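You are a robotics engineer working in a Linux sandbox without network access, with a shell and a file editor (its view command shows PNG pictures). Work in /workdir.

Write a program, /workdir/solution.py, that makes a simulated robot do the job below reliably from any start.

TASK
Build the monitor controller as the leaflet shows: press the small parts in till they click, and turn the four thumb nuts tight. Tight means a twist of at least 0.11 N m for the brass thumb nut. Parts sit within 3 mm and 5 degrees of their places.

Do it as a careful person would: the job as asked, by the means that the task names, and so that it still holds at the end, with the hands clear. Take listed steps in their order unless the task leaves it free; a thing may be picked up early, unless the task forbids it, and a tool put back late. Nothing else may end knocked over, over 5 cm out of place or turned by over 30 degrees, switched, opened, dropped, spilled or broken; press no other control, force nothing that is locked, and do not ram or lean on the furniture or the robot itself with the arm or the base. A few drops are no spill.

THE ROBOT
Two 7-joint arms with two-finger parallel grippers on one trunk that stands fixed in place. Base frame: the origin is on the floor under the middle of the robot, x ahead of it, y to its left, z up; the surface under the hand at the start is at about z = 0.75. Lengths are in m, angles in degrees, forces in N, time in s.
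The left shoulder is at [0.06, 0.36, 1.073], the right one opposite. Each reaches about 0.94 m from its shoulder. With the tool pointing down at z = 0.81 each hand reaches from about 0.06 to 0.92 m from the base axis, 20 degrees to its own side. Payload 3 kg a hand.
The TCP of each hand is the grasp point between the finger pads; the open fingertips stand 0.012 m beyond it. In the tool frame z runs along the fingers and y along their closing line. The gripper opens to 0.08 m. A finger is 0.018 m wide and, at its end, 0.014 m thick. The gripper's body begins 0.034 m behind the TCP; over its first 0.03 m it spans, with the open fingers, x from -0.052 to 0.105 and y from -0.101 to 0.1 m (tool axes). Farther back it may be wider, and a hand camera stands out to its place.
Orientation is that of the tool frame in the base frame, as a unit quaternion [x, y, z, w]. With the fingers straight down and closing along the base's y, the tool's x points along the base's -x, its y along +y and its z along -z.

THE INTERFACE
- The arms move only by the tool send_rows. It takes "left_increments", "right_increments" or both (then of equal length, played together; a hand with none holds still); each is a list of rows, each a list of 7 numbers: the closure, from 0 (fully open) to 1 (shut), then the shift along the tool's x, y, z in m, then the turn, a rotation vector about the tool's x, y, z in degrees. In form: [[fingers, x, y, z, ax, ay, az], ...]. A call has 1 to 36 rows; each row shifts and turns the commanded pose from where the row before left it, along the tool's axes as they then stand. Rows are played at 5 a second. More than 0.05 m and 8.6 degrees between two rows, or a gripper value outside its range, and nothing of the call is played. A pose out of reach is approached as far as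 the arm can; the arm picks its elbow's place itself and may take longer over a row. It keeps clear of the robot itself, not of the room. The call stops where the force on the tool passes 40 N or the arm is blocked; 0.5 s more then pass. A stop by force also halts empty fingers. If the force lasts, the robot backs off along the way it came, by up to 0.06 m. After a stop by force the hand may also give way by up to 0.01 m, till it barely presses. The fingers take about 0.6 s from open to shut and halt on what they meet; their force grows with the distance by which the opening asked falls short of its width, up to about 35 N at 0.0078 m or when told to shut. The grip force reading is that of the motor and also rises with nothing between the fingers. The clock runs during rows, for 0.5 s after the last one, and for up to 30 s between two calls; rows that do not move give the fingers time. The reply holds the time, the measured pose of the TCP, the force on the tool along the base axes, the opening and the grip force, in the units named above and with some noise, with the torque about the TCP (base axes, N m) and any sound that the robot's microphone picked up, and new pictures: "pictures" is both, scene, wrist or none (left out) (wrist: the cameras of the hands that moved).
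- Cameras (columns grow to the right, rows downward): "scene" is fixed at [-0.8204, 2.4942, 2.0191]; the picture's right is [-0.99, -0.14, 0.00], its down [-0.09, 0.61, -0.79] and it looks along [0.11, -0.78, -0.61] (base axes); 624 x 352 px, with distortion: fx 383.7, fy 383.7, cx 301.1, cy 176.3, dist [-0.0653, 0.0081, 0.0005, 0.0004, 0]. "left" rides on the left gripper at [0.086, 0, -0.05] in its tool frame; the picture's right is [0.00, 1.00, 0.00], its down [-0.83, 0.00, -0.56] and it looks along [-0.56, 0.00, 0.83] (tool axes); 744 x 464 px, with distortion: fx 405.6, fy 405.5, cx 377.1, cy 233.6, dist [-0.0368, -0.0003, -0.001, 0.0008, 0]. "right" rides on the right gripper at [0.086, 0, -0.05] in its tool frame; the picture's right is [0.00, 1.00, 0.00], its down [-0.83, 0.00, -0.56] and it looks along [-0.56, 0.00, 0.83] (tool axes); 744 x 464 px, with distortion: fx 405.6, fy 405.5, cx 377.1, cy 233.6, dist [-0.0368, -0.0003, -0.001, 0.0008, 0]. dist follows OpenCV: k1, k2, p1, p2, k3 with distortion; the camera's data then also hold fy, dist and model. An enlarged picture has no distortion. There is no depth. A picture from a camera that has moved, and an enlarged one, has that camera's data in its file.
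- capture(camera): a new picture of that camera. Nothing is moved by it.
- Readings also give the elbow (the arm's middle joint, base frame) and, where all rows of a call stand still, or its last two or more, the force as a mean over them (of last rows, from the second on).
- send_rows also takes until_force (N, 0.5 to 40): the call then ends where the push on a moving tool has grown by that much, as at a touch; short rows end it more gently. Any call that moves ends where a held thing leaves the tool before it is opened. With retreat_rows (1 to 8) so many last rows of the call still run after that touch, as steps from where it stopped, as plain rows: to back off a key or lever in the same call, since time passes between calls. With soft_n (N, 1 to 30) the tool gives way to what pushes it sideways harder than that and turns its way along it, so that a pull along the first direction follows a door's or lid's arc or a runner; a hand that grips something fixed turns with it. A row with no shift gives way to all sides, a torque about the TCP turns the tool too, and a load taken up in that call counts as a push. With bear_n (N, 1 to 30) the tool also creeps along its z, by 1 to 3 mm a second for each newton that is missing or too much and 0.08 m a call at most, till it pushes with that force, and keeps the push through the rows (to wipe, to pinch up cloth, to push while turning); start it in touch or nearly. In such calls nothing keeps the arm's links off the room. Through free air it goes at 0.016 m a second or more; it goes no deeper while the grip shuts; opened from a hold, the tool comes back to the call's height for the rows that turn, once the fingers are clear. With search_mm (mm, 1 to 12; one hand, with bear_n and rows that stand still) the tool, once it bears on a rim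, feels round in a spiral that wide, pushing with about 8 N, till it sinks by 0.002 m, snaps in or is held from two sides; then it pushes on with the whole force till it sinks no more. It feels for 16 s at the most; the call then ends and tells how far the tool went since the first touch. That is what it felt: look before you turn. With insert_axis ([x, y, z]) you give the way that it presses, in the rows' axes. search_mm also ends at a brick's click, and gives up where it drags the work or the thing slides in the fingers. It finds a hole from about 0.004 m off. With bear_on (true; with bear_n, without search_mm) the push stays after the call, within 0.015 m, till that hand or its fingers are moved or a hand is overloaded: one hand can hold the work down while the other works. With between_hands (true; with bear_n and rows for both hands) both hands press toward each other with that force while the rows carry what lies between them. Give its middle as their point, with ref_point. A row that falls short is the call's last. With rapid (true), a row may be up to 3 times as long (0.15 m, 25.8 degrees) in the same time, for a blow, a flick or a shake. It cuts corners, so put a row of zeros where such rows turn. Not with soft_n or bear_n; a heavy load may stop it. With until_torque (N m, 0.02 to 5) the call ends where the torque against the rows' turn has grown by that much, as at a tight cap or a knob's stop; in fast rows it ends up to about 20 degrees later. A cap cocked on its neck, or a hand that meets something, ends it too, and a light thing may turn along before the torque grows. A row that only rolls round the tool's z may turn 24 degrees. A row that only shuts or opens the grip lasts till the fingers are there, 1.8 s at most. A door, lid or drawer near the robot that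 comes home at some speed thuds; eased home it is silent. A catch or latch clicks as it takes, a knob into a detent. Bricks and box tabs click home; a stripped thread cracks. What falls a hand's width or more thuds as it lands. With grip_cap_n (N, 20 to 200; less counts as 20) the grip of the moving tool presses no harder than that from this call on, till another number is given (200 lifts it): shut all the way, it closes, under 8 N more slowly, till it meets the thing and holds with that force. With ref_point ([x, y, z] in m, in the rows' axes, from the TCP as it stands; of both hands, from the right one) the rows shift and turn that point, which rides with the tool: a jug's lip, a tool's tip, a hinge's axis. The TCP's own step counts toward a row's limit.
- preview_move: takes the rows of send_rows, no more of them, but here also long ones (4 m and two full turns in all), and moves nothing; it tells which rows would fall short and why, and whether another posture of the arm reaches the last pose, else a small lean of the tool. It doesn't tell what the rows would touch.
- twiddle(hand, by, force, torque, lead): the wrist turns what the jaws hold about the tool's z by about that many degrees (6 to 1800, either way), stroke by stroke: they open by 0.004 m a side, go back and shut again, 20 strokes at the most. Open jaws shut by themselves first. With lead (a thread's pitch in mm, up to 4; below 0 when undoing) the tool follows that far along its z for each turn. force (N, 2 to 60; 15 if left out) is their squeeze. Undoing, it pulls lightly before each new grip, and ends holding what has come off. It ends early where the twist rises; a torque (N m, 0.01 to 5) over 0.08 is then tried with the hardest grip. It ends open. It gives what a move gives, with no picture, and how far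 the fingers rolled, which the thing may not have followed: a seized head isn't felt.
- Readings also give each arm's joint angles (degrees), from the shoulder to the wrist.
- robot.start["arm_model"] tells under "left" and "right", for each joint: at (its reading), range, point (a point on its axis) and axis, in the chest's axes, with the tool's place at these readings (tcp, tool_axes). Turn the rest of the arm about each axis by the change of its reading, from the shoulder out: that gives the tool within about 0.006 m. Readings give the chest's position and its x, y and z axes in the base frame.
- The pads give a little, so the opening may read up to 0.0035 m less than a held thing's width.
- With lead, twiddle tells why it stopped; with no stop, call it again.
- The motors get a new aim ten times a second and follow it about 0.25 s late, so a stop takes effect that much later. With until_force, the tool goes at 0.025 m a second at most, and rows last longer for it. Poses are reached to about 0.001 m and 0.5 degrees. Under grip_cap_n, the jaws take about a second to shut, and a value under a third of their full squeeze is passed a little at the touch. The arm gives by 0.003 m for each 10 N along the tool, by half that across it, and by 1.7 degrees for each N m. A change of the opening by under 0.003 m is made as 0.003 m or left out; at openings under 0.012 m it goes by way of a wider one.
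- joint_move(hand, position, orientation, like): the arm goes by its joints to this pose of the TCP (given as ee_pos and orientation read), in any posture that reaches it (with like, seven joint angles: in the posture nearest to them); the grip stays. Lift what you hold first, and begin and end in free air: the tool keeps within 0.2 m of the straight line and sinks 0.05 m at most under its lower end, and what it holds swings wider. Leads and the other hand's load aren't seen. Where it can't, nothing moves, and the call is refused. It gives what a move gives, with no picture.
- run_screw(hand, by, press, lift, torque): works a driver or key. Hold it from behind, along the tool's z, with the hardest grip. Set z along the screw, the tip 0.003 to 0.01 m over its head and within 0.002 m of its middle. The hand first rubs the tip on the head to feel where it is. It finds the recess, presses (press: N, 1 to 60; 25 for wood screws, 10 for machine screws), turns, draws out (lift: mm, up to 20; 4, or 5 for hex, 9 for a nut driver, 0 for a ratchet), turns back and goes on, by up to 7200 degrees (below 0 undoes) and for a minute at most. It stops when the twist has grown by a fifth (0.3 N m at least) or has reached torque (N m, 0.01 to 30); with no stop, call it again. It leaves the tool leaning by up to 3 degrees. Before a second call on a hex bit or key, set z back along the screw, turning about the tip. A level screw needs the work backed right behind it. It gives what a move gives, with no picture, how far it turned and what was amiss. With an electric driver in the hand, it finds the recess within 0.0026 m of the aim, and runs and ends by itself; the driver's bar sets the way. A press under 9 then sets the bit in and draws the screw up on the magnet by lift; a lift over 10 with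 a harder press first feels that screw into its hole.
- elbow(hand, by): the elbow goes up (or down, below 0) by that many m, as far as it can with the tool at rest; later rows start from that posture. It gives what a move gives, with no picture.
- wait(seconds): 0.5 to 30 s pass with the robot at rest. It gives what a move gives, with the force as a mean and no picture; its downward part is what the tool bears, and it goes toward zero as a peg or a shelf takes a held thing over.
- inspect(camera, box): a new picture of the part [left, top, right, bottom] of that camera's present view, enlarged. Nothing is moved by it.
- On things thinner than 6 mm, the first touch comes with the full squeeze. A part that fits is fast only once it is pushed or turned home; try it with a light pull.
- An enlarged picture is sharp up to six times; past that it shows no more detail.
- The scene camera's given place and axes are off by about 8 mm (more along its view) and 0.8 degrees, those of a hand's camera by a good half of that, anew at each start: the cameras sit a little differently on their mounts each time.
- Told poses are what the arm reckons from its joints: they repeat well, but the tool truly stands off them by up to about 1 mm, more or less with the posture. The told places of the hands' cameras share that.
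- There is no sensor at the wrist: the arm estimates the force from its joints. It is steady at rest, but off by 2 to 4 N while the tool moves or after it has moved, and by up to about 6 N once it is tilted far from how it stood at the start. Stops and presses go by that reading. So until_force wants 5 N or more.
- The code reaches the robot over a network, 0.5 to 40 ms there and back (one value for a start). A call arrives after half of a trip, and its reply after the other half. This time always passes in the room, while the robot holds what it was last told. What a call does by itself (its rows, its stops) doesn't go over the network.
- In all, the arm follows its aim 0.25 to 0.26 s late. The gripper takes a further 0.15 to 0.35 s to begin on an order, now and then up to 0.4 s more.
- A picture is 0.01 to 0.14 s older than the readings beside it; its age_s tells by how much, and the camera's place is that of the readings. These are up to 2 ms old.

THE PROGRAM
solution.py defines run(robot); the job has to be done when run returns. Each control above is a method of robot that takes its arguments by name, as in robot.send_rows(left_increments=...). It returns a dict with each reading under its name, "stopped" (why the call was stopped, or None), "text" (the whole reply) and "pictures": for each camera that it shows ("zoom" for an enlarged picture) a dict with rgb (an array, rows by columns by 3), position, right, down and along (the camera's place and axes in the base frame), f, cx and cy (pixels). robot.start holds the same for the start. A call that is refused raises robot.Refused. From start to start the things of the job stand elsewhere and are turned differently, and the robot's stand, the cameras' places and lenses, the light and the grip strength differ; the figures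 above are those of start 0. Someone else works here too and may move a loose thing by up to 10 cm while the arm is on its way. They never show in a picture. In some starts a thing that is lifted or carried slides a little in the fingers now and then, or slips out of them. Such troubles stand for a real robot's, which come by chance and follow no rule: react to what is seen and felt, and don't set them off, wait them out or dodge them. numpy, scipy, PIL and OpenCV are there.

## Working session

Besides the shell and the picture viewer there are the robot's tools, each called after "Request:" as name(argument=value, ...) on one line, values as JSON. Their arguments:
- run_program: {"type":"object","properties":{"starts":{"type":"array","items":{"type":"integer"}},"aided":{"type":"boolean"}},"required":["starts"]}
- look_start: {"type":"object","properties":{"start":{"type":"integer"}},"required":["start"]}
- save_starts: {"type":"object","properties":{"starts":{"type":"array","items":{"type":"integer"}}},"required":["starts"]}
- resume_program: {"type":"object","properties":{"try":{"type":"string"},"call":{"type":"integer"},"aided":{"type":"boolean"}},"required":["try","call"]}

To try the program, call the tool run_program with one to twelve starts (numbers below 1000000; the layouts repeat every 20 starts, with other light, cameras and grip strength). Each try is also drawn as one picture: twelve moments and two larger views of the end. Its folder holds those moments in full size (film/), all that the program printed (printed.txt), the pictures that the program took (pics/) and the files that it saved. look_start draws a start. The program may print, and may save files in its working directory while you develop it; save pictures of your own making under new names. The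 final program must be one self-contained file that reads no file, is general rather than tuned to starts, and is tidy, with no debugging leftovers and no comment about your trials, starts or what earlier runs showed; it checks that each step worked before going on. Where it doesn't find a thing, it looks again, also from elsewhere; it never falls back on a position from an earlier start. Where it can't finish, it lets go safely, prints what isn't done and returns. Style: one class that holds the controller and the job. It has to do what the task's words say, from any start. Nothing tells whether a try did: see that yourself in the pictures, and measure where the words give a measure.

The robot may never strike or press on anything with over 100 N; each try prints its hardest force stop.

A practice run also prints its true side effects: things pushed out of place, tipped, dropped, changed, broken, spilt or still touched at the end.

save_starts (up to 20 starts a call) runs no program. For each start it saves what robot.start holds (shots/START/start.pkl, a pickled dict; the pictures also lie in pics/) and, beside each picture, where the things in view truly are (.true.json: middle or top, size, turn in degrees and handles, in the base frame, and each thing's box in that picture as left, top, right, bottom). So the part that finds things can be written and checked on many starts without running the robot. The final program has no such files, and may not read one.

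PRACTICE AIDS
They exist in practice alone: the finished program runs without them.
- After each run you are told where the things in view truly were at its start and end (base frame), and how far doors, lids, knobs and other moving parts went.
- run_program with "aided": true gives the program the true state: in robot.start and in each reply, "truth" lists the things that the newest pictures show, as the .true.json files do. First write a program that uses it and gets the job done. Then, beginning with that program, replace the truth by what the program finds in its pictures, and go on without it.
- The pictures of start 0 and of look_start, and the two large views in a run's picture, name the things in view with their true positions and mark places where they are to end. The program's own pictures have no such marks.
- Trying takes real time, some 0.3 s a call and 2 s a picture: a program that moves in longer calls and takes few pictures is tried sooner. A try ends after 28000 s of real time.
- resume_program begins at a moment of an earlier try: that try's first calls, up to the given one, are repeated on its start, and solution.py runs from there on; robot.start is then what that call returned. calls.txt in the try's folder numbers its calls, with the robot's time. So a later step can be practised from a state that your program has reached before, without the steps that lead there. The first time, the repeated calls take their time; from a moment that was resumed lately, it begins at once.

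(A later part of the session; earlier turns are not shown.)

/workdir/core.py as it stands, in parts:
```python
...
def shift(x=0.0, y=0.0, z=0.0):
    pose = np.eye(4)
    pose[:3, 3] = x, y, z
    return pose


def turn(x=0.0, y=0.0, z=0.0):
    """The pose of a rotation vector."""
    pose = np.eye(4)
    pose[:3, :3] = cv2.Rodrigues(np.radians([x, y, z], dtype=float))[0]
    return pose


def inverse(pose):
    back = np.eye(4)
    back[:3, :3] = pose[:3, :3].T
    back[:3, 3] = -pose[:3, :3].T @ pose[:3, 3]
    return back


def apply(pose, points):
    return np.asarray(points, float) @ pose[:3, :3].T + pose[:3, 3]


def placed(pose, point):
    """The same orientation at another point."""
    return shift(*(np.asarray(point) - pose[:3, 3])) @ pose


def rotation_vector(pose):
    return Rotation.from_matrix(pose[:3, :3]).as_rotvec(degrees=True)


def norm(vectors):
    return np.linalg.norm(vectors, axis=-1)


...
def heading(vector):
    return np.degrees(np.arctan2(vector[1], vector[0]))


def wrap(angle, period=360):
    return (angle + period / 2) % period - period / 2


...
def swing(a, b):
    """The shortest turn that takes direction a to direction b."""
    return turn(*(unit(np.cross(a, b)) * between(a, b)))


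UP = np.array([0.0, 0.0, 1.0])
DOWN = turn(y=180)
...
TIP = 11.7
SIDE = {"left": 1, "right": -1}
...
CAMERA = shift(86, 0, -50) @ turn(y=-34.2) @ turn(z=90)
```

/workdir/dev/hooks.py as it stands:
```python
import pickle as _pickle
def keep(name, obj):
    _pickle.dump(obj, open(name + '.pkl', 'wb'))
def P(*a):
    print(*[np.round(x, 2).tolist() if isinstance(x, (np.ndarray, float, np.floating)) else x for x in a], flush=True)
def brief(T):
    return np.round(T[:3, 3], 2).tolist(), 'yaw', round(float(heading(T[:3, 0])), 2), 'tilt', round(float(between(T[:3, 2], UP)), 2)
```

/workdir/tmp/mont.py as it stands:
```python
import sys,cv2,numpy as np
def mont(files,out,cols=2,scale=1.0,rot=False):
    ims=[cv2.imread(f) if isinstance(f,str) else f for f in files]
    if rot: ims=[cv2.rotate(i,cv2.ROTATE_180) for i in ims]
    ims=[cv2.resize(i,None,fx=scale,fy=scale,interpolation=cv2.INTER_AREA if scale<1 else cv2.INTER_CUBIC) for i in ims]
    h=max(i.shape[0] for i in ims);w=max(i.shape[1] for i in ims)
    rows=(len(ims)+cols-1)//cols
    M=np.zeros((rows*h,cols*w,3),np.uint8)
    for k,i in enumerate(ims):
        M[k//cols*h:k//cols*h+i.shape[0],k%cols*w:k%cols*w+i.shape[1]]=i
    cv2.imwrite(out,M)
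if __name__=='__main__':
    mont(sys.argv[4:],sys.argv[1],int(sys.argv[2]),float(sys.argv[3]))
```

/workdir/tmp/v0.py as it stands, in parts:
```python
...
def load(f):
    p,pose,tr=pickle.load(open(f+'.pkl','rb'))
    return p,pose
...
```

View /workdir/tmp/m.png

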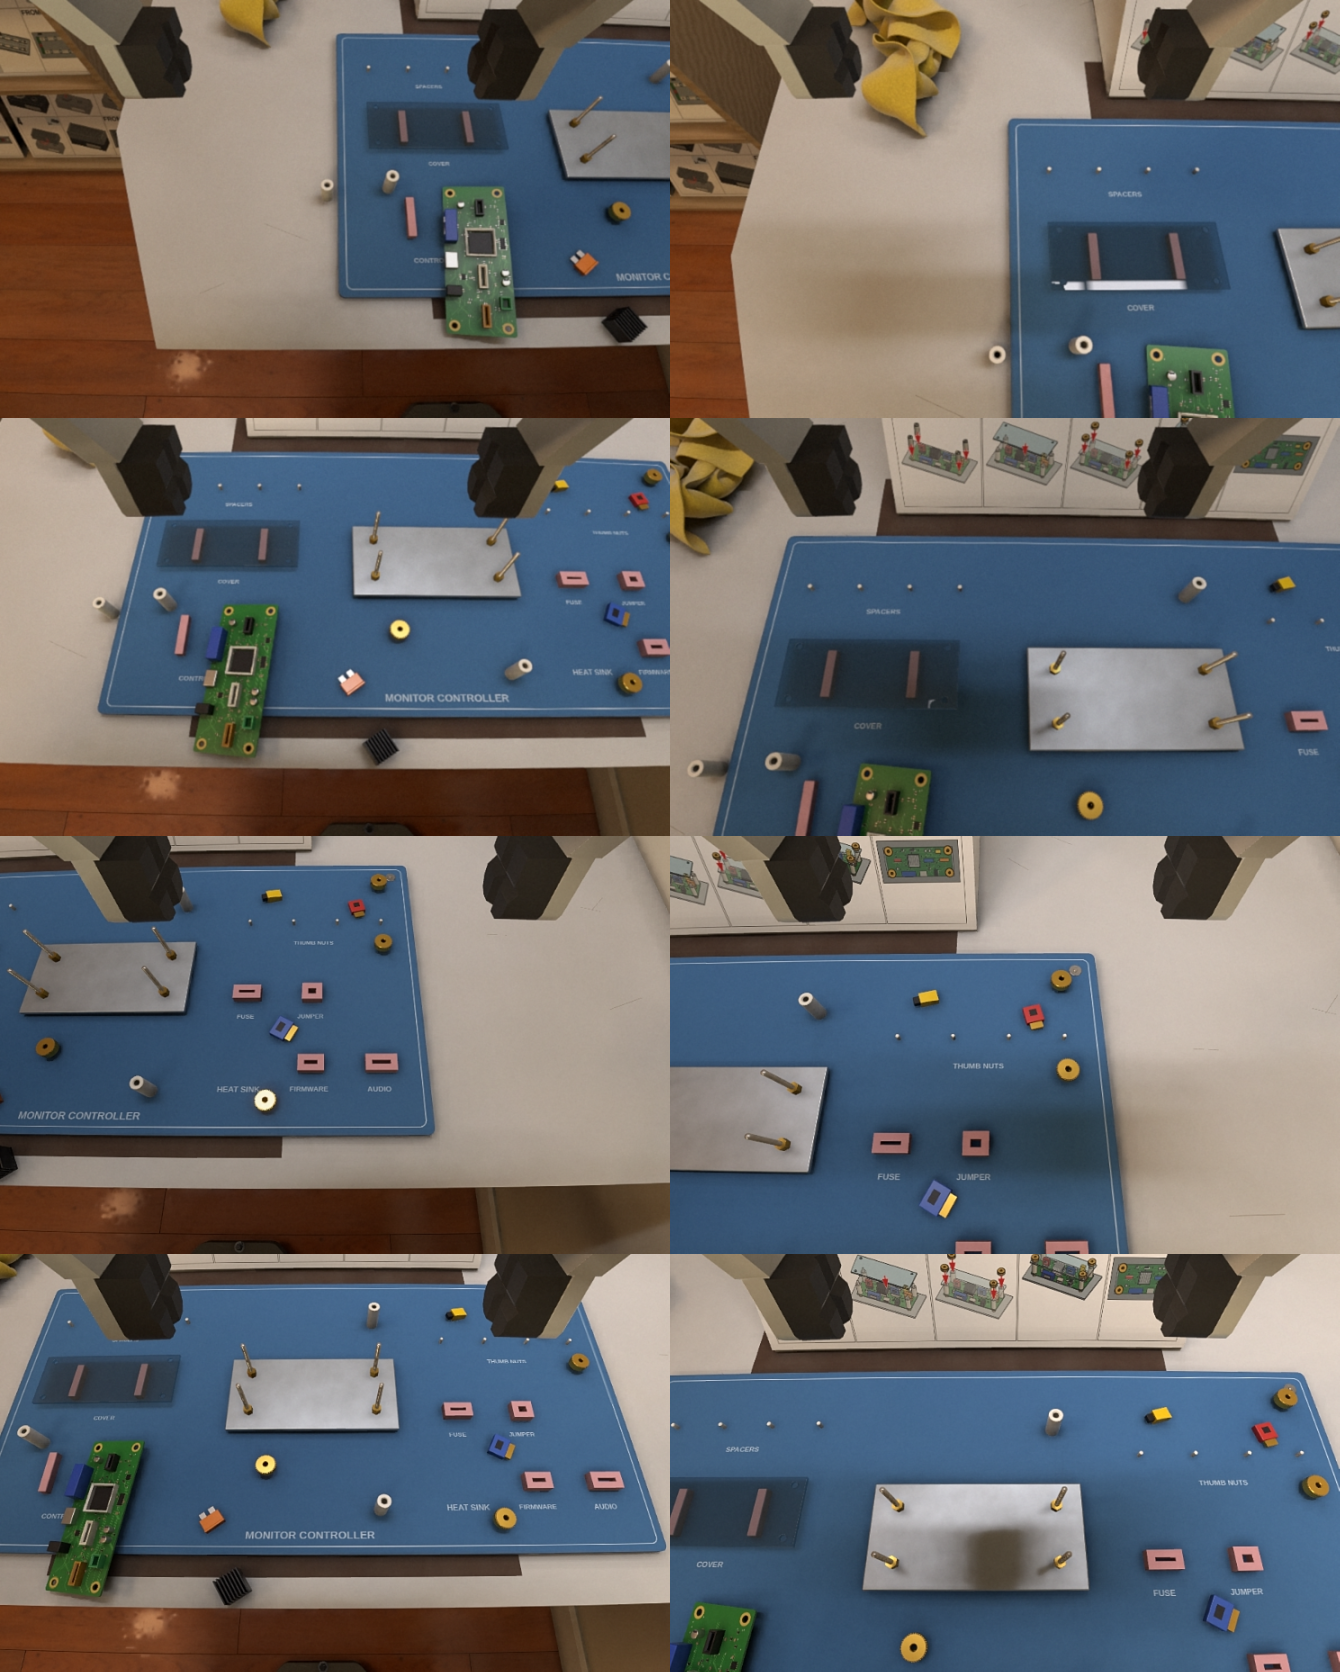

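```bash
cd /workdir && python3 - <<'E'
import pickle,cv2,numpy as np,sys
sys.path.insert(0,'tmp')
from mont import mont
d=pickle.load(open('runs/009_start20/data.pkl','rb'))
ims=[cv2.cvtColor(v['pic']['rgb'],cv2.COLOR_RGB2BGR) for v in d['views'] if v['tag']!='survey']
mont(ims,'tmp/m.png',5,0.42,True)
E
```

```text
(no output)
```

View /workdir/tmp/m.png

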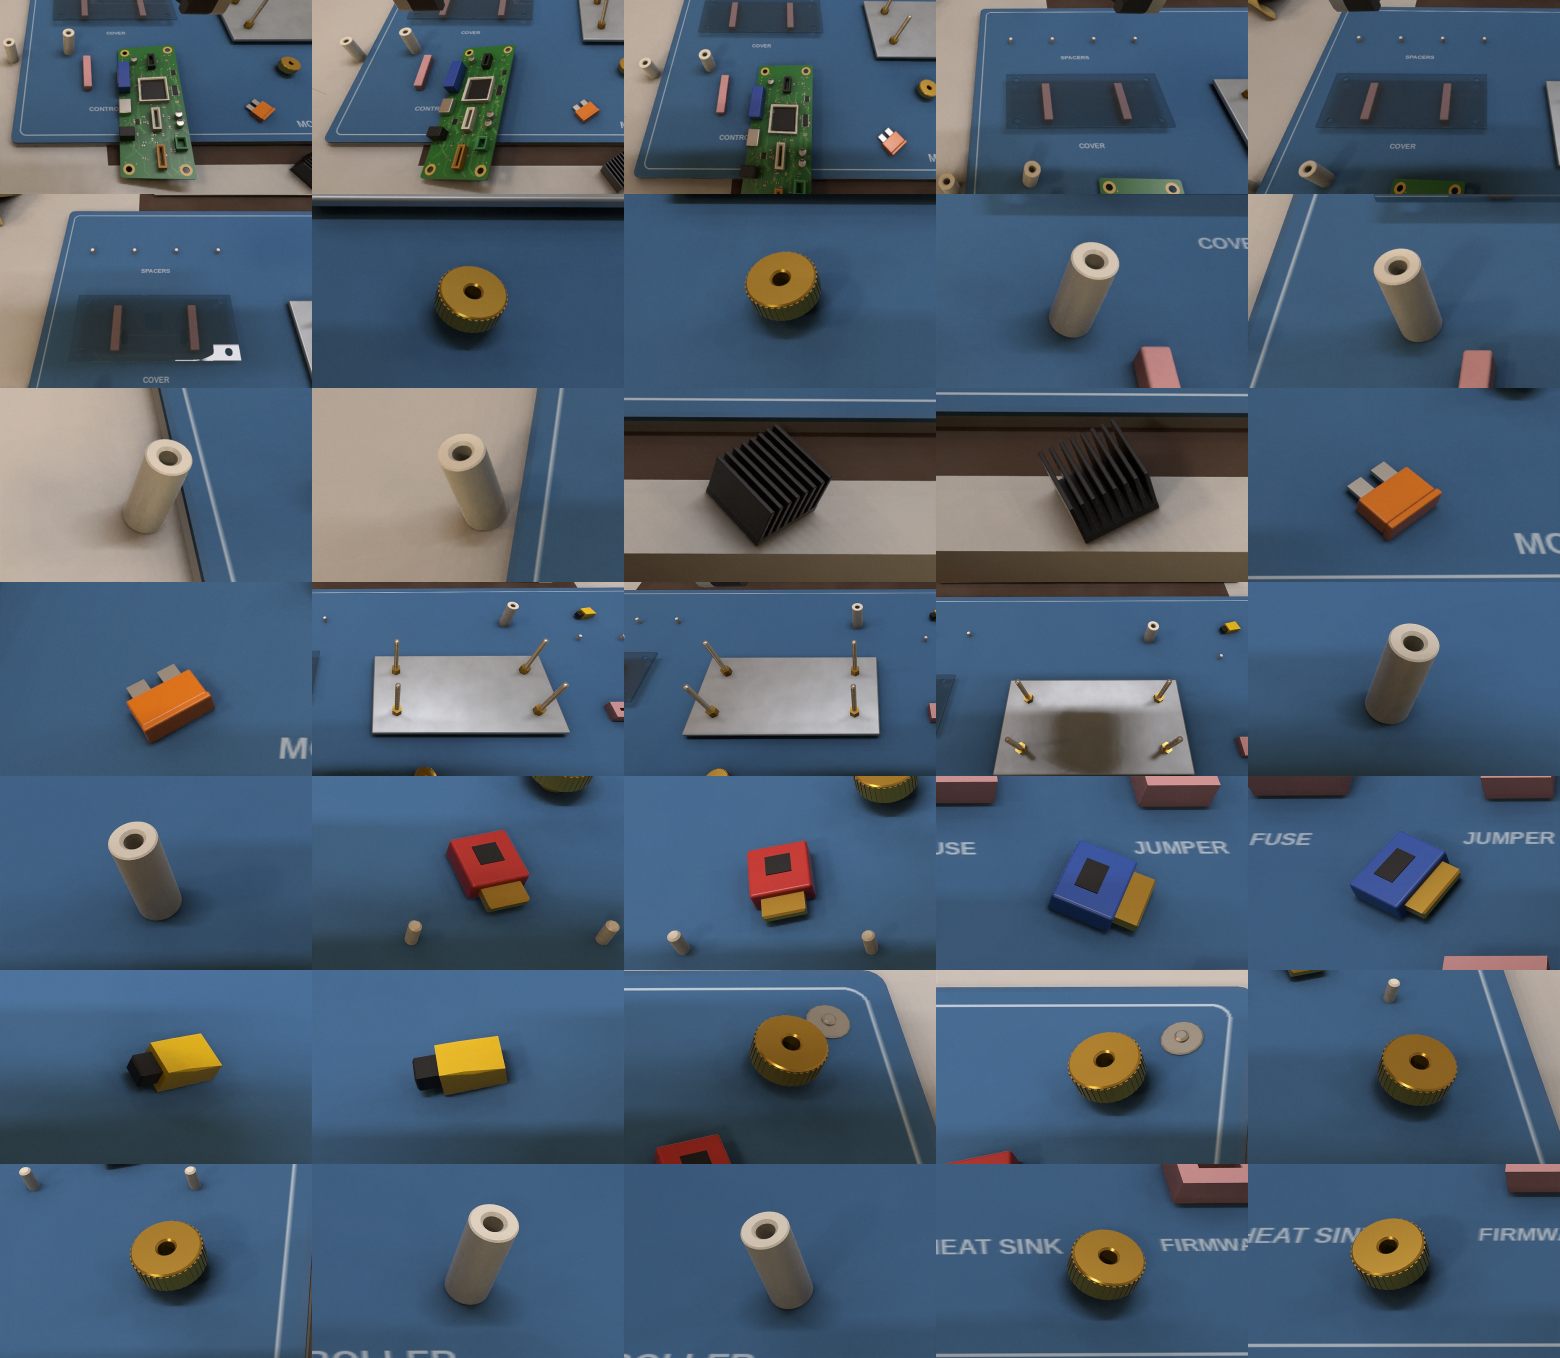

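```bash
cd /workdir && python3 - <<'E'
import json,glob,pickle
allT={}
for s in range(20):
    th={}
    for f in glob.glob(f'shots/{s}/pics/*.true.json'):
        for t in json.load(open(f))['things']: th[t['name'],tuple(t['centre'])]=t
    allT[s]=list(th.values())
    out=[]
    for key in ('kit','base','green','heat','red','audio','fuse','jumper'):
        for t in th.values():
            if key in t['name']:
                c=[round(x*1000) for x in t['centre']]
                out.append(f"{key[:3]}{c[0]},{c[1]},{c[2]-750} y{t['yaw']:.0f}"+(f" t{t['tilt']}" if t['tilt'] not in(0,90) else ''))
    print(s,' | '.join(out))
pickle.dump(allT,open('tmp/allT.pkl','wb'))
E
cat runs/007_start7/calls.txt | head -20; ls runs/007_start7
```

```text
0 kit551,-10,8 y-90 | bas551,-10,34 y-90 | gre428,184,20 y175 t11 | red640,-268,10 y104 | jum658,-171,11 y18 t96
1 bas673,5,34 y-160 | gre552,199,20 y29 t6 | hea492,49,16 y172 | red636,-135,10 y-121 | aud758,-204,10 y12 | fus498,-129,10 y-53 t87 | jum769,-125,11 y12 t96
2 kit648,-5,8 y-90 | bas661,7,34 y-143 | gre501,186,14 y107 | hea637,-113,16 y166 | red612,-279,10 y124 | aud721,-179,10 y155 | jum768,-188,11 y81 t96
3 kit643,92,8 y-89 | bas592,122,34 y126 | gre534,330,21 y-17 t14 | red586,-154,10 y7 | aud614,-191,10 y-83 | fus813,41,6 y-102 t63 | jum695,-148,11 y81 t96
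4 bas698,-55,34 y-90 | gre564,36,14 y-68 | hea865,-247,13 y3 t31 | red788,-274,10 y-24 | aud662,-367,10 y106 | fus763,-130,10 y-98 t87 | jum642,-274,11 y-34 t96
5 kit598,45,8 y-90 | bas569,55,34 y47 | gre513,260,22 y-90 | hea729,105,16 y-168 | red559,-221,10 y-41 | aud545,-114,10 y56 | jum703,-228,11 y-75 t96
6 kit598,95,8 y-90 | bas577,132,34 y-46 | gre513,310,22 y-90 | red562,-210,10 y116 | aud584,-152,10 y-174 | fus645,23,10 y25 t87 | jum639,-236,5 y-175 t86
7 kit598,45,8 y-90 | bas599,-1,34 y-90 | gre481,2,14 y-115 | hea486,115,16 y43 | aud626,-124,10 y161 | fus731,41,10 y43 t87
8 kit498,-5,8 y-90 | bas565,-61,36 y92 t1 | gre416,184,22 y136 | jum485,-272,11 y26 t96
9 bas701,22,34 y-96 | gre571,30,14 y-72 | hea575,-98,16 y-166 | red724,-244,10 y-16 | aud782,-243,10 y72 | fus847,-116,10 y-105 t87 | jum566,-243,11 y-149 t96
10 bas642,127,34 y32 | gre579,312,20 y-89 t11 | hea515,-101,9 y68 | red696,-68,10 y-120 | aud784,-91,10 y-6 | fus823,95,10 y94 t87 | jum813,-112,11 y141 t96
11 kit598,95,8 y-90 | bas606,64,34 y80 | gre466,141,14 y-56 | hea492,20,16 y71 | red587,-192,10 y1 | aud733,-145,10 y85 | fus739,-7,10 y-85 t87
12 bas713,118,34 y-167 | gre530,251,19 y-23 t9 | hea767,-46,16 y-166 | red588,-197,10 y154 | aud727,-130,10 y42 | fus777,198,10 y169 t87 | jum758,-106,11 y-33 t96
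13 bas669,69,34 y-99 | gre529,255,20 y58 t8 | hea497,-107,16 y-124 | red680,-251,10 y81 | aud539,-198,10 y-100 | fus555,80,10 y124 t87 | jum709,-233,11 y-61 t96
14 kit548,45,8 y-90 | bas621,25,34 y36 | gre446,155,14 y126 | red666,-256,10 y148 | aud621,-205,10 y-37 | jum571,-266,11 y-42 t96
15 kit648,45,8 y-90 | bas716,61,34 y-35 | gre531,268,20 y-90 t12 | hea666,-84,16 y-66 | red596,-230,10 y34 | aud699,-237,10 y-15 | jum678,-197,11 y148 t96
16 bas762,96,34 y177 | gre566,322,18 y-59 t8 | hea530,207,13 y10 t25 | red719,-107,10 y-161 | aud565,-125,10 y47 | fus541,-55,10 y-46 t87 | jum800,-201,11 y-159 t96
17 bas692,13,34 y92 | gre495,66,14 y-98 | hea804,81,16 y-27 | red616,-138,10 y127 | aud518,-137,10 y-49 | fus552,-55,10 y-27 t87 | jum605,-169,11 y-176 t96
18 kit599,88,8 y-91 | bas570,87,34 y87 | gre495,299,22 y-150 t8 | hea728,166,16 y92 | red698,-196,10 y158 | aud606,-161,10 y162 | fus741,122,10 y-103 t87
19 kit648,-5,8 y-90 | bas622,-29,34 y-126 | gre515,184,18 y111 t8 | hea737,-82,16 y179 | red598,-312,10 y-128 | aud762,-259,10 y69 | fus779,-70,10 y94 t87 | jum718,-166,11 y64 t96
1 3.6 s send_rows
2 3.6 s preview_move
3 5.7 s send_rows
4 5.8 s preview_move
5 7.1 s send_rows
6 7.1 s preview_move
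7 8.3 s send_rows
8 8.3 s capture
9 8.4 s capture
10 8.4 s preview_move
11 9.6 s send_rows
12 9.6 s preview_move
13 10.8 s send_rows
14 10.8 s preview_move
15 11.9 s send_rows
16 11.9 s preview_move
17 13.1 s send_rows
18 13.1 s capture
19 13.2 s capture
20 13.2 s inspect
calls.txt
film
film.png
hl0.0.pkl
hl0.0.png
hl0.05.pkl
hl0.05.png
hr0.0.pkl
hr0.0.png
hr0.05.pkl
hr0.05.png
pics
printed.txt
solution.py
```

```bash
cd /workdir && cat > dev/h.py <<'E'
class H:
    def __init__(s, robot):
        s.robot=robot; s.r=robot.start; s.cl={h:1-s.r[h+'_width']/0.08 if s.r[h+'_grip_force']<3 else 1 for h in SIDE}; s.truth={}; s.note(s.r); s.n=0
        s.K=dict(f=405.6,cx=377.1,cy=233.6)
    def note(s,r):
        for t in r.get('truth') or []: s.truth[t['name'],tuple(t['centre'])]=t
    def tool(s,h):
        T=np.eye(4); T[:3,:3]=Rotation.from_quat(s.r[h+'_orientation']).as_matrix(); T[:3,3]=np.array(s.r[h+'_ee_pos'])*1000; return T
    def split(s,h,T):
        sw=swing(-UP,T[:3,2]); yaw=heading((inverse(sw)@T@inverse(DOWN))[:3,0])
        c=heading(T[:3,3]-[60,360*SIDE[h],0])-45*SIDE[h]
        return np.r_[T[:3,3],rotation_vector(sw)[:2],c+wrap(yaw-c)]
    def join(s,q): return shift(*q[:3])@turn(q[3],q[4])@turn(z=q[5])@DOWN
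    def rows(s,h,goals,step=40,ang=7.5):
        C=s.tool(h); rows=[]; a=s.split(h,C)
        for G in goals:
            b=s.split(h,G); n=int(max(norm(b[:3]-a[:3])/step,norm(b[3:]-a[3:])/ang))+1
            for i in range(1,n+1):
                N=s.join(a+(b-a)*i/n); S=inverse(C)@N; C=N
                rows.append([s.cl[h],*(S[:3,3]/1000),*rotation_vector(S)])
            a=b
        return rows
    def send(s,h,rows,**k):
        while rows:
            s.r=s.robot.send_rows(**{h+'_increments':[[float(np.clip(x,-99,99)) for x in r] for r in rows[:36]]},**k); rows=rows[36:]
            if s.r['stopped']: break
        return s.r
    def go(s,h,*goals,step=40,**k):
        r=s.send(h,s.rows(h,goals,step)+[[s.cl[h]]+[0]*6]*(0 if k else 1),**k)
        e=norm(s.tool(h)[:3,3]-goals[-1][:3,3])
        if (r['stopped'] or e>1) and not k: P('  short',h,goals[-1][:3,3],e,r['stopped'])
    def push(s,h,d,step=3,**k):
        n=int(abs(d)/step)+1
        s.send(h,[[s.cl[h],0,0,d/n/1000,0,0,0]]*n+([] if k else [[s.cl[h]]+[0]*6]),**k)
    def grip(s,h,w,**k):
        s.cl[h]=float(np.clip(1-w/80,0,1)); s.send(h,[[s.cl[h]]+[0]*6]*2,**k)
    def say(s,h,tag):
        r=s.r; P(tag,s.tool(h)[:3,3],'F',np.round(r[h+'_contact_force'],1),'T',np.round(r[h+'_wrist_torque'],2),'w',r[h+'_width']*1000,'g',r[h+'_grip_force'],r['stopped'] or '',[ (k,r[k]) for k in r if 'sound' in k or 'hear' in k])
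    def eye(s,h,target,dist=170,yaw=0,elev=45):
        R=turn(z=yaw)@turn(y=elev-55.8)@DOWN; C=R@CAMERA
        s.go(h,placed(R,np.array(target)-C[:3,2]*dist-C[:3,3]))
    def zoom(s,h,target,rad,tag):
        v=apply(inverse(s.tool(h)@CAMERA),target); K=s.K
        u=v[:2]/v[2]*K['f']+[K['cx'],K['cy']]; hh=min(230,max(39,K['f']*rad/v[2])); hw=hh*744/464
        u=np.clip(u,[hw,hh],[744-hw,464-hh])
        b=np.clip([u[0]-hw,u[1]-hh,u[0]+hw,u[1]+hh],0,[744,464,744,464]).round()
        r=s.robot.inspect(camera=h,box=b.astype(int).tolist()); p=r['pictures']['zoom']; s.note(r)
        s.n+=1; keep(f'z{s.n:02d}_{tag}',dict(hand=h,pic=p,tool=s.tool(h),tools={k:s.tool(k) for k in SIDE},truth=r.get('truth'),width=s.r[h+'_width']))
        cv2.imwrite(f'z{s.n:02d}_{tag}.png',cv2.rotate(p['rgb'][...,::-1],cv2.ROTATE_180))
        return r
    def park(s,h):
        T=s.tool(h); s.go(h,placed(T,[*T[:2,3],max(T[2,3],950)]),shift(380,430*SIDE[h],1050)@DOWN)
def DN(p,yaw=0,tilt=0): return shift(*p)@turn(z=yaw)@turn(y=tilt)@DOWN
E
cat > mk.py <<'E'
import sys,glob
s=''.join(open(f).read() for f in sorted(glob.glob('/workdir/src/*.py')))
open('/workdir/core.py','w').write(s)
if len(sys.argv)>1: s+='\n\n'+open('/workdir/dev/hooks.py').read()+''.join('\n\n'+open(f).read() for f in sys.argv[1:])
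open('/workdir/solution.py','w').write(s)
E
cat > dev/t1.py <<'E'
def run(robot):
    s=H(robot); h='right'; o='left'
    c=np.array([481,2,757.]); yaw=-115+180
    s.park(o); s.eye(o,c+[40,0,15],260,yaw=-70,elev=35)
    s.go(h,DN(c+[0,0,120],yaw)); s.go(h,DN(c+[0,0,TIP+5],yaw))
    s.push(h,8,step=1,until_force=5); s.say(h,'touch'); P(s.r['text'])
    s.go(h,DN(c+[0,0,TIP+4],yaw)); s.go(h,DN(c+[0,0,TIP+0.2],yaw)); s.say(h,'down')
    s.grip(h,0,grip_cap_n=20); s.say(h,'grip'); s.zoom(o,c,60,'grip')
    s.push(h,-20); s.say(h,'lift'); s.zoom(o,c+[0,0,20],60,'lift')
    s.go(h,DN(c+[0,0,100],yaw)); s.say(h,'lift')
    s.go(h,DN([599,-1,812+TIP+20],90)); s.say(h,'over'); s.eye(o,[599,-1,812],200,yaw=-50,elev=30)
    r=s.zoom(o,[599,-1,815],70,'over'); P([t for t in r['truth'] if 'board' in t['name']])
    s.zoom(h,[599,-1,815],100,'own')
E
python3 mk.py dev/h.py dev/t1.py
```

```text
(no output)
```

Request:
run_program(starts=[7], aided=true)

```text
start 7: the program crashed; ended at 0 s after 1 calls; force stops 0; side effects: none; picture: runs/011_start7/film.png
truly, at the start (base frame, m): steel controller base middle [0.599, -0.001, 0.784], turned -90.0 degrees; green controller board middle [0.481, 0.002, 0.764], turned -115.0 degrees; white spacer middle [0.619, 0.417, 0.764], turned -129.0 degrees; white spacer middle [0.566, 0.426, 0.764], turned -112.0 degrees; white spacer middle [0.746, 0.258, 0.771], turned 70.0 degrees; white spacer middle [0.658, 0.138, 0.771], turned 43.0 degrees; clear cover middle [0.616, 0.26, 0.767], turned -90.0 degrees; black heat sink middle [0.486, 0.115, 0.766], turned 43.0 degrees; blue audio module middle [0.626, -0.124, 0.76], turned 161.0 degrees; orange fuse middle [0.731, 0.041, 0.76], turned 43.0 degrees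; brass thumb nut middle [0.755, -0.154, 0.763], turned 131.0 degrees; brass thumb nut middle [0.535, -0.199, 0.763], turned 12.0 degrees; brass thumb nut middle [0.643, -0.195, 0.763], turned -15.0 degrees; brass thumb nut middle [0.69, -0.266, 0.763], turned -117.0 degrees; blue kit board middle [0.598, 0.045, 0.758], turned -90.0 degrees
truly, at the end (base frame, m): steel controller base middle [0.599, -0.001, 0.784], turned -90.0 degrees; green controller board middle [0.481, 0.002, 0.764], turned -115.0 degrees; white spacer middle [0.619, 0.417, 0.764], turned -129.0 degrees; white spacer middle [0.566, 0.426, 0.764], turned -112.0 degrees; white spacer middle [0.746, 0.258, 0.771], turned 70.0 degrees; white spacer middle [0.658, 0.138, 0.771], turned 43.0 degrees; clear cover middle [0.616, 0.26, 0.767], turned -90.0 degrees; black heat sink middle [0.486, 0.115, 0.766], turned 43.0 degrees; blue audio module middle [0.626, -0.124, 0.76], turned 161.0 degrees; orange fuse middle [0.731, 0.041, 0.76], turned 43.0 degrees; brass thumb nut middle [0.755, -0.154, 0.763], turned 131.0 degrees; brass thumb nut middle [0.535, -0.199, 0.763], turned 12.0 degrees; brass thumb nut middle [0.643, -0.195, 0.763], turned -15.0 degrees; brass thumb nut middle [0.69, -0.266, 0.763], turned -117.0 degrees; blue kit board middle [0.598, 0.045, 0.758], turned -90.0 degrees
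Traceback (most recent call last):
  File "solution.py", line 155, in run
    s.park(o); s.eye(o,c+[40,0,15],260,yaw=-70,elev=35)
    ~~~~~~^^^
  File "solution.py", line 148, in park
    T=s.tool(h); s.go(h,placed(T,[*T[:2,3],max(T[2,3],950)]),shift(380,430*SIDE[h],1050)@DOWN)
                 ~~~~^^^^^^^^^^^^^^^^^^^^^^^^^^^^^^^^^^^^^^^^^^^^^^^^^^^^^^^^^^^^^^^^^^^^^^^^^
  File "solution.py", line 125, in go
    r=s.send(h,s.rows(h,goals,step)+[[s.cl[h]]+[0]*6]*(0 if k else 1),**k)
  File "solution.py", line 121, in send
    s.r=s.robot.send_rows(**{h+'_increments':[[float(np.clip(x,-99,99)) for x in r] for r in rows[:36]]},**k); rows=rows[36:]
        ~~~~~~~~~~~~~~~~~^^^^^^^^^^^^^^^^^^^^^^^^^^^^^^^^^^^^^^^^^^^^^^^^^^^^^^^^^^^^^^^^^^^^^^^^^^^^^^^^^^^^
Refused: -0.0012499999999999734 is not a number from 0 to 1
```

```bash
cd /workdir && sed -i "s|s.cl={h:1-s.r\[h+'_width'\]/0.08 if|s.cl={h:max(0,1-s.r[h+'_width']/0.08) if|" dev/h.py && python3 mk.py dev/h.py dev/t1.py
```

```text
(no output)
```

Request:
run_program(starts=[7], aided=true)

```text
start 7: the program ran to its end; ended at 23 s after 16 calls; force stops 0; side effects: ct board is still touched; picture: runs/012_start7/film.png
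truly, at the start (base frame, m): steel controller base middle [0.599, -0.001, 0.784], turned -90.0 degrees; green controller board middle [0.481, 0.002, 0.764], turned -115.0 degrees; white spacer middle [0.619, 0.417, 0.764], turned -129.0 degrees; white spacer middle [0.566, 0.426, 0.764], turned -112.0 degrees; white spacer middle [0.746, 0.258, 0.771], turned 70.0 degrees; white spacer middle [0.658, 0.138, 0.771], turned 43.0 degrees; clear cover middle [0.616, 0.26, 0.767], turned -90.0 degrees; black heat sink middle [0.486, 0.115, 0.766], turned 43.0 degrees; blue audio module middle [0.626, -0.124, 0.76], turned 161.0 degrees; orange fuse middle [0.731, 0.041, 0.76], turned 43.0 degrees; brass thumb nut middle [0.755, -0.154, 0.763], turned 131.0 degrees; brass thumb nut middle [0.535, -0.199, 0.763], turned 12.0 degrees; brass thumb nut middle [0.643, -0.195, 0.763], turned -15.0 degrees; brass thumb nut middle [0.69, -0.266, 0.763], turned -117.0 degrees; blue kit board middle [0.598, 0.045, 0.758], turned -90.0 degrees
truly, at the end (base frame, m): steel controller base middle [0.599, -0.001, 0.784], turned -90.0 degrees; green controller board middle [0.602, -0.004, 0.839], turned -90.0 degrees; white spacer middle [0.619, 0.417, 0.764], turned -129.0 degrees; white spacer middle [0.566, 0.426, 0.764], turned -112.0 degrees; white spacer middle [0.746, 0.258, 0.771], turned 70.0 degrees; white spacer middle [0.658, 0.138, 0.771], turned 43.0 degrees; clear cover middle [0.616, 0.26, 0.767], turned -90.0 degrees; black heat sink middle [0.486, 0.115, 0.766], turned 43.0 degrees; blue audio module middle [0.626, -0.124, 0.76], turned 161.0 degrees; orange fuse middle [0.731, 0.041, 0.76], turned 43.0 degrees; brass thumb nut middle [0.755, -0.154, 0.763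], turned 131.0 degrees; blue kit board middle [0.598, 0.045, 0.758], turned -90.0 degrees; leaflet middle [0.89, 0.04, 0.883], turned -90.0 degrees
  short right [481.0, 2.0, 877.0] 1.04 None
touch [481.1, 1.0, 769.0] F [-1.8, -0.8, 1.7] T [0.22, 0.09, 0.0] w 80.1 g 0.0 stopped in row 7 (right hand): the force on the tool changed by as much as was asked; the commanded pose now lies on the row's line, as far along as the tool got []
t: 11.0
left_ee_pos: [0.4815, 0.1102, 0.9047]
left_orientation: [0.564, 0.806, -0.104, 0.146]
left_contact_force: [-1.0, 1.4, 1.1]
left_wrist_torque: [-0.24, -0.2, -0.02]
left_width: 0.0801
left_grip_force: 0.1
left_joint angles: [40.9, 3.7, -8.8, 146.1, 44.9, 18.9, -79.0]
left_elbow: [0.1449, 0.3029, 1.383]
right_ee_pos: [0.4811, 0.001, 0.769]
right_orientation: [-0.537, 0.843, 0.0, 0.0]
right_contact_force: [-1.8, -0.8, 1.7]
right_wrist_torque: [0.22, 0.09, 0.0]
right_width: 0.0801
right_grip_force: 0.0
right_joint angles: [23.5, 33.7, 15.2, 123.7, -20.4, 24.9, -10.2]
right_elbow: [0.2731, -0.2442, 1.292]
right joints allow a turn about the tool's z of: [150.0, -230.0]
chest position: [-0.0, -0.0, 1.073]
chest axes: [[1.0, 0.0, 0.0], [0.0, 1.0, 0.0], [0.0, 0.0, 1.0]]
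stopped in row 7 (right hand): the force on the tool changed by as much as was asked; the commanded pose now lies on the row's line, as far along as the tool got
down [480.5, 2.0, 769.0] F [-1.6, 0.1, 2.1] T [0.02, 0.14, -0.01] w 80.1 g 0.2  []
grip [480.4, 1.9, 769.0] F [-0.8, 0.3, 1.1] T [0.0, 0.08, -0.03] w 57.5 g 20.4  []
lift [481.1, 1.8, 789.1] F [0.2, 0.5, -0.5] T [0.09, 0.07, -0.05] w 57.5 g 20.8  []
lift [480.3, 2.5, 856.8] F [-1.5, -0.2, -0.5] T [0.3, -0.09, 0.15] w 57.5 g 20.8  []
  short right [599.0, -1.0, 843.7] 1.33 None
over [599.9, -1.9, 844.1] F [-0.8, 0.3, -0.4] T [0.04, 0.04, 0.03] w 57.5 g 20.8  []
  short left [551.42, 55.7, 904.41] 2.0 None
[{'name': 'green controller board', 'centre': [0.602, -0.004, 0.839], 'size': [0.14, 0.058, 0.014], 'yaw': -90.0, 'tilt': 0, 'foot_top_z': [0.831, 0.846]}, {'name': 'blue kit board', 'centre': [0.598, 0.045, 0.758], 'size': [0.64, 0.32, 0.016], 'yaw': -90.0, 'tilt': 0, 'foot_top_z': [0.75, 0.766]}]
```

```bash
cd /workdir && python3 tmp/mont.py tmp/m.png 2 0.9 runs/012_start7/z0*.png
```

```text
(no output)
```

View /workdir/tmp/m.png

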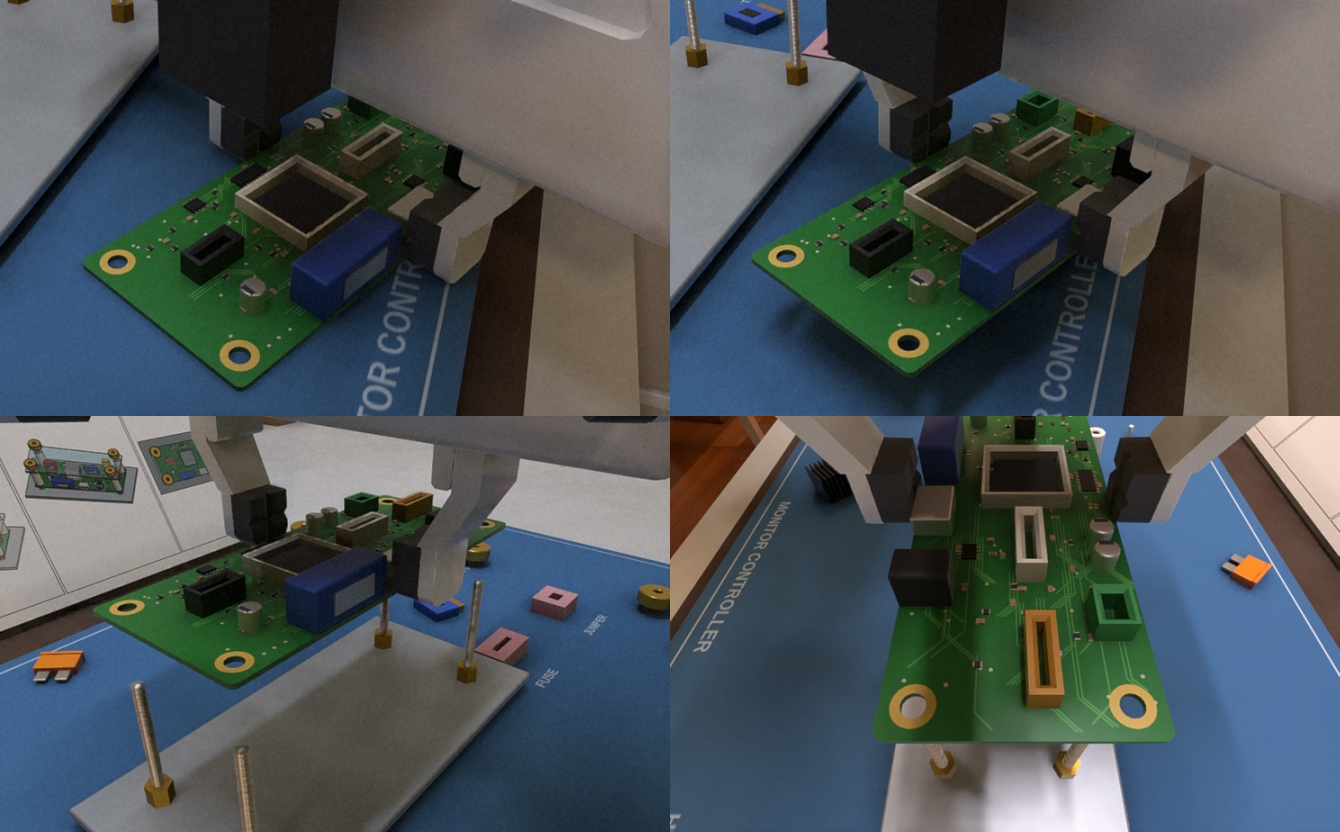

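```bash
cd /workdir && cat > dev/t1.py <<'E'
def run(robot):
    s=H(robot); h='right'; o='left'
    T=s.tool(h)
    s.go(h,shift(-2.2,2.6,-10)@T); s.say(h,'near')
    s.push(h,25,step=2,until_force=6); s.say(h,'down1'); s.zoom(o,[599,-1,815],70,'down1')
    if s.r['stopped']:
        s.send(h,[[1]+[0]*6]*5,bear_n=8,search_mm=4); s.say(h,'search'); P(s.r['text'].split('\n')[-1])
    s.push(h,45,step=2,until_force=8); s.say(h,'down2'); s.zoom(o,[599,-1,780],70,'down2')
    s.grip(h,70); s.push(h,-80,step=20); s.say(h,'up')
    r=s.zoom(o,[599,-1,775],70,'placed'); P([t for t in r['truth'] if 'board' in t['name'] or 'base' in t['name']])
    s.park(o)
    c=np.array([486,115,757.]); yaw=43
    s.grip(h,40); s.go(h,DN(c+[0,0,100],yaw)); s.go(h,DN(c+[0,0,TIP+8],yaw)); s.grip(h,0,grip_cap_n=30); s.say(h,'heat')
    s.go(h,DN(c+[0,0,100],yaw)); s.zoom(h,apply(s.tool(h),[0,0,12]),22,'heat')
    B=shift(599,-1,771.5)@turn(z=-90); p=apply(B,[-12,2.9,2])
    s.go(h,DN(p+[0,0,90],0)); s.go(h,DN(p+[0,0,TIP+8+12],0)); s.eye(o,p,200,yaw=-35,elev=25)
    r=s.zoom(o,p+[0,0,10],30,'heatover'); P([t for t in r['truth'] if 'heat' in t['name']])
    s.zoom(h,p+[0,0,10],30,'heatown')
E
python3 mk.py dev/h.py dev/t1.py
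```

```text
(no output)
```

Request:
resume_program(try="runs/012_start7", call=14, aided=true)

```text
start 7: the program ran to its end; ended at 70 s after 21 calls; force stops 0; side effects: ct sink is still touched; picture: runs/013_start7/film.png
truly, at the start (base frame, m): steel controller base middle [0.599, -0.001, 0.784], turned -90.0 degrees; green controller board middle [0.481, 0.002, 0.764], turned -115.0 degrees; white spacer middle [0.619, 0.417, 0.764], turned -129.0 degrees; white spacer middle [0.566, 0.426, 0.764], turned -112.0 degrees; white spacer middle [0.746, 0.258, 0.771], turned 70.0 degrees; white spacer middle [0.658, 0.138, 0.771], turned 43.0 degrees; clear cover middle [0.616, 0.26, 0.767], turned -90.0 degrees; black heat sink middle [0.486, 0.115, 0.766], turned 43.0 degrees; blue audio module middle [0.626, -0.124, 0.76], turned 161.0 degrees; orange fuse middle [0.731, 0.041, 0.76], turned 43.0 degrees; brass thumb nut middle [0.755, -0.154, 0.763], turned 131.0 degrees; brass thumb nut middle [0.535, -0.199, 0.763], turned 12.0 degrees; brass thumb nut middle [0.643, -0.195, 0.763], turned -15.0 degrees; brass thumb nut middle [0.69, -0.266, 0.763], turned -117.0 degrees; blue kit board middle [0.598, 0.045, 0.758], turned -90.0 degrees
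truly, at the end (base frame, m): steel controller base middle [0.592, -0.001, 0.784], turned -91.0 degrees; green controller board middle [0.591, -0.002, 0.779], turned -91.0 degrees; white spacer middle [0.619, 0.417, 0.764], turned -129.0 degrees; white spacer middle [0.566, 0.426, 0.764], turned -112.0 degrees; white spacer middle [0.746, 0.258, 0.771], turned 70.0 degrees; white spacer middle [0.658, 0.138, 0.771], turned 43.0 degrees; clear cover middle [0.616, 0.26, 0.767], turned -90.0 degrees; black heat sink middle [0.605, 0.003, 0.789], turned 2.0 degrees; blue audio module middle [0.626, -0.124, 0.76], turned 161.0 degrees; orange fuse middle [0.731, 0.041, 0.76], turned 43.0 degrees; brass thumb nut middle [0.755, -0.154, 0.763], turned 131.0 degrees; blue kit board middle [0.598, 0.045, 0.758], turned -90.0 degrees; leaflet middle [0.89, 0.04, 0.883], turned -90.0 degrees
  short right [600.2, -2.9, 833.6] 3.82 None
near [600.6, -2.8, 837.4] F [4.3, -8.6, 6.7] T [0.6, 0.95, 0.59] w 57.5 g 20.4  []
down1 [599.7, -2.5, 831.1] F [-1.0, -1.2, -0.4] T [0.13, -0.11, -0.07] w 57.5 g 20.3 stopped in row 5 (right hand): the force on the tool changed by as much as was asked (hand on the other arm); the commanded pose now lies on the row's line, as far along as the tool got []
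search [592.3, -2.3, 780.5] F [3.4, 2.1, 6.6] T [0.01, 0.22, 0.12] w 57.5 g 20.7  []
chest axes: [[1.0, 0.0001, 0.0], [-0.0001, 1.0, 0.0], [0.0, 0.0, 1.0]]
down2 [592.1, -2.4, 780.8] F [2.1, 3.7, 1.0] T [-0.08, -0.03, -0.03] w 57.5 g 20.2 stopped in row 3 (right hand): the force on the tool changed by as much as was asked; the commanded pose now lies on the row's line, as far along as the tool got []
up [592.6, -5.9, 860.4] F [-1.1, 0.7, -0.1] T [0.08, -0.02, -0.01] w 70.5 g 0.0  []
[{'name': 'steel controller base', 'centre': [0.592, -0.001, 0.784], 'size': [0.17, 0.084, 0.055], 'yaw': -91.0, 'tilt': 0, 'foot_top_z': [0.757, 0.812]}, {'name': 'green controller board', 'centre': [0.591, -0.002, 0.779], 'size': [0.14, 0.058, 0.014], 'yaw': -91.0, 'tilt': 0, 'foot_top_z': [0.772, 0.786]}, {'name': 'blue kit board', 'centre': [0.598, 0.045, 0.758], 'size': [0.64, 0.32, 0.016], 'yaw': -90.0, 'tilt': 0, 'foot_top_z': [0.75, 0.766]}]
heat [486.5, 115.3, 777.2] F [-0.4, -1.0, -0.5] T [0.2, 0.07, 0.09] w 21.3 g 25.4  []
  short right [486.0, 115.0, 857.0] 1.07 None
  short left [534.9, 57.91, 859.11] 4.89 None
[{'name': 'black heat sink', 'centre': [0.605, 0.003, 0.789], 'size': [0.022, 0.022, 0.017], 'yaw': 2.0, 'tilt': 1, 'foot_top_z': [0.781, 0.798]}]
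```

```bash
cd /workdir && python3 tmp/mont.py tmp/m.png 3 0.66 runs/013_start7/z0*.png; cat runs/013_start7/calls.txt | tail -22 | tr '\n' ';'
```

```text
14 22.4 s send_rows;15 23.8 s send_rows;16 25.4 s send_rows;17 25.5 s inspect;18 45.4 s send_rows;19 46.6 s send_rows;20 46.7 s inspect;21 48.4 s send_rows;22 50.2 s send_rows;23 50.2 s inspect;24 53.6 s send_rows;25 56.6 s send_rows;26 58.7 s send_rows;27 60.0 s send_rows;28 62.3 s send_rows;29 63.5 s send_rows;30 63.5 s inspect;31 65.4 s send_rows;32 66.6 s send_rows;33 69.7 s send_rows;34 69.8 s inspect;35 69.8 s inspect;
```

View /workdir/tmp/m.png

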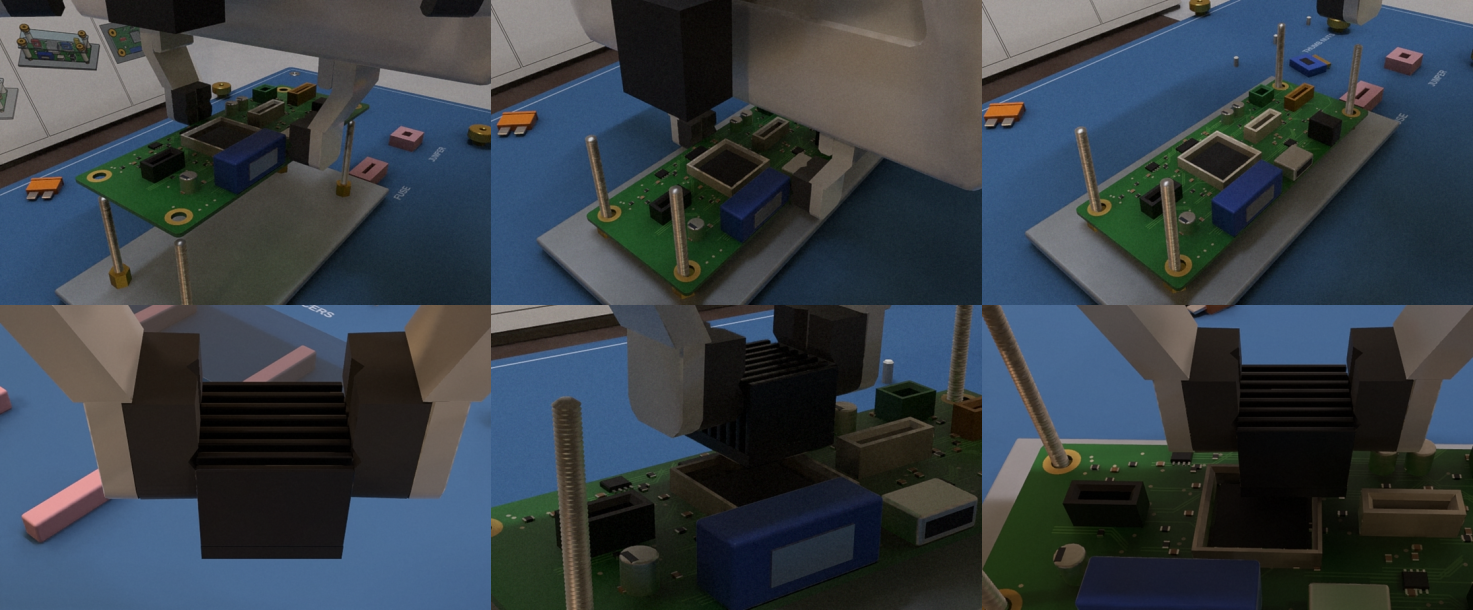

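```bash
cd /workdir && cat >> dev/h.py <<'E'
def extra(r):
    return [l for l in r['text'].split('\n') if not l.startswith(('t:','left','right','chest'))]
def tr(r,*keys): return [(t['name'][-8:],[round(x*1000) for x in t['centre']],t['yaw'],t['tilt']) for t in r['truth'] if any(k in t['name'] for k in keys)]
E
cat > dev/t1.py <<'E'
def run(robot):
    s=H(robot); h='right'; o='left'
    B=shift(591.5,-1.5,773.5)@turn(z=-91); p=apply(B,[-12,2.9,2])
    s.eye(o,p,330,yaw=-50,elev=25)
    s.go(h,DN(p+[0,0,TIP+8+20],-1)); s.go(h,DN(p+[0,0,TIP+8+8],-1)); s.say(h,'hover')
    r=s.zoom(o,p+[0,0,10],30,'heatover'); P(tr(r,'heat','base'))
    s.zoom(h,p+[0,0,10],30,'heatown')
    s.push(h,12,step=1,until_force=6); s.say(h,'touch'); P(extra(s.r))
    for i in range(7):
        s.push(h,1.5,step=3); s.say(h,'press'); P(extra(s.r))
    r=s.zoom(o,p+[0,0,10],30,'heatin'); P(tr(r,'heat','base'))
    s.zoom(h,p+[0,0,10],30,'heatown')
E
python3 mk.py dev/h.py dev/t1.py
```

```text
(no output)
```

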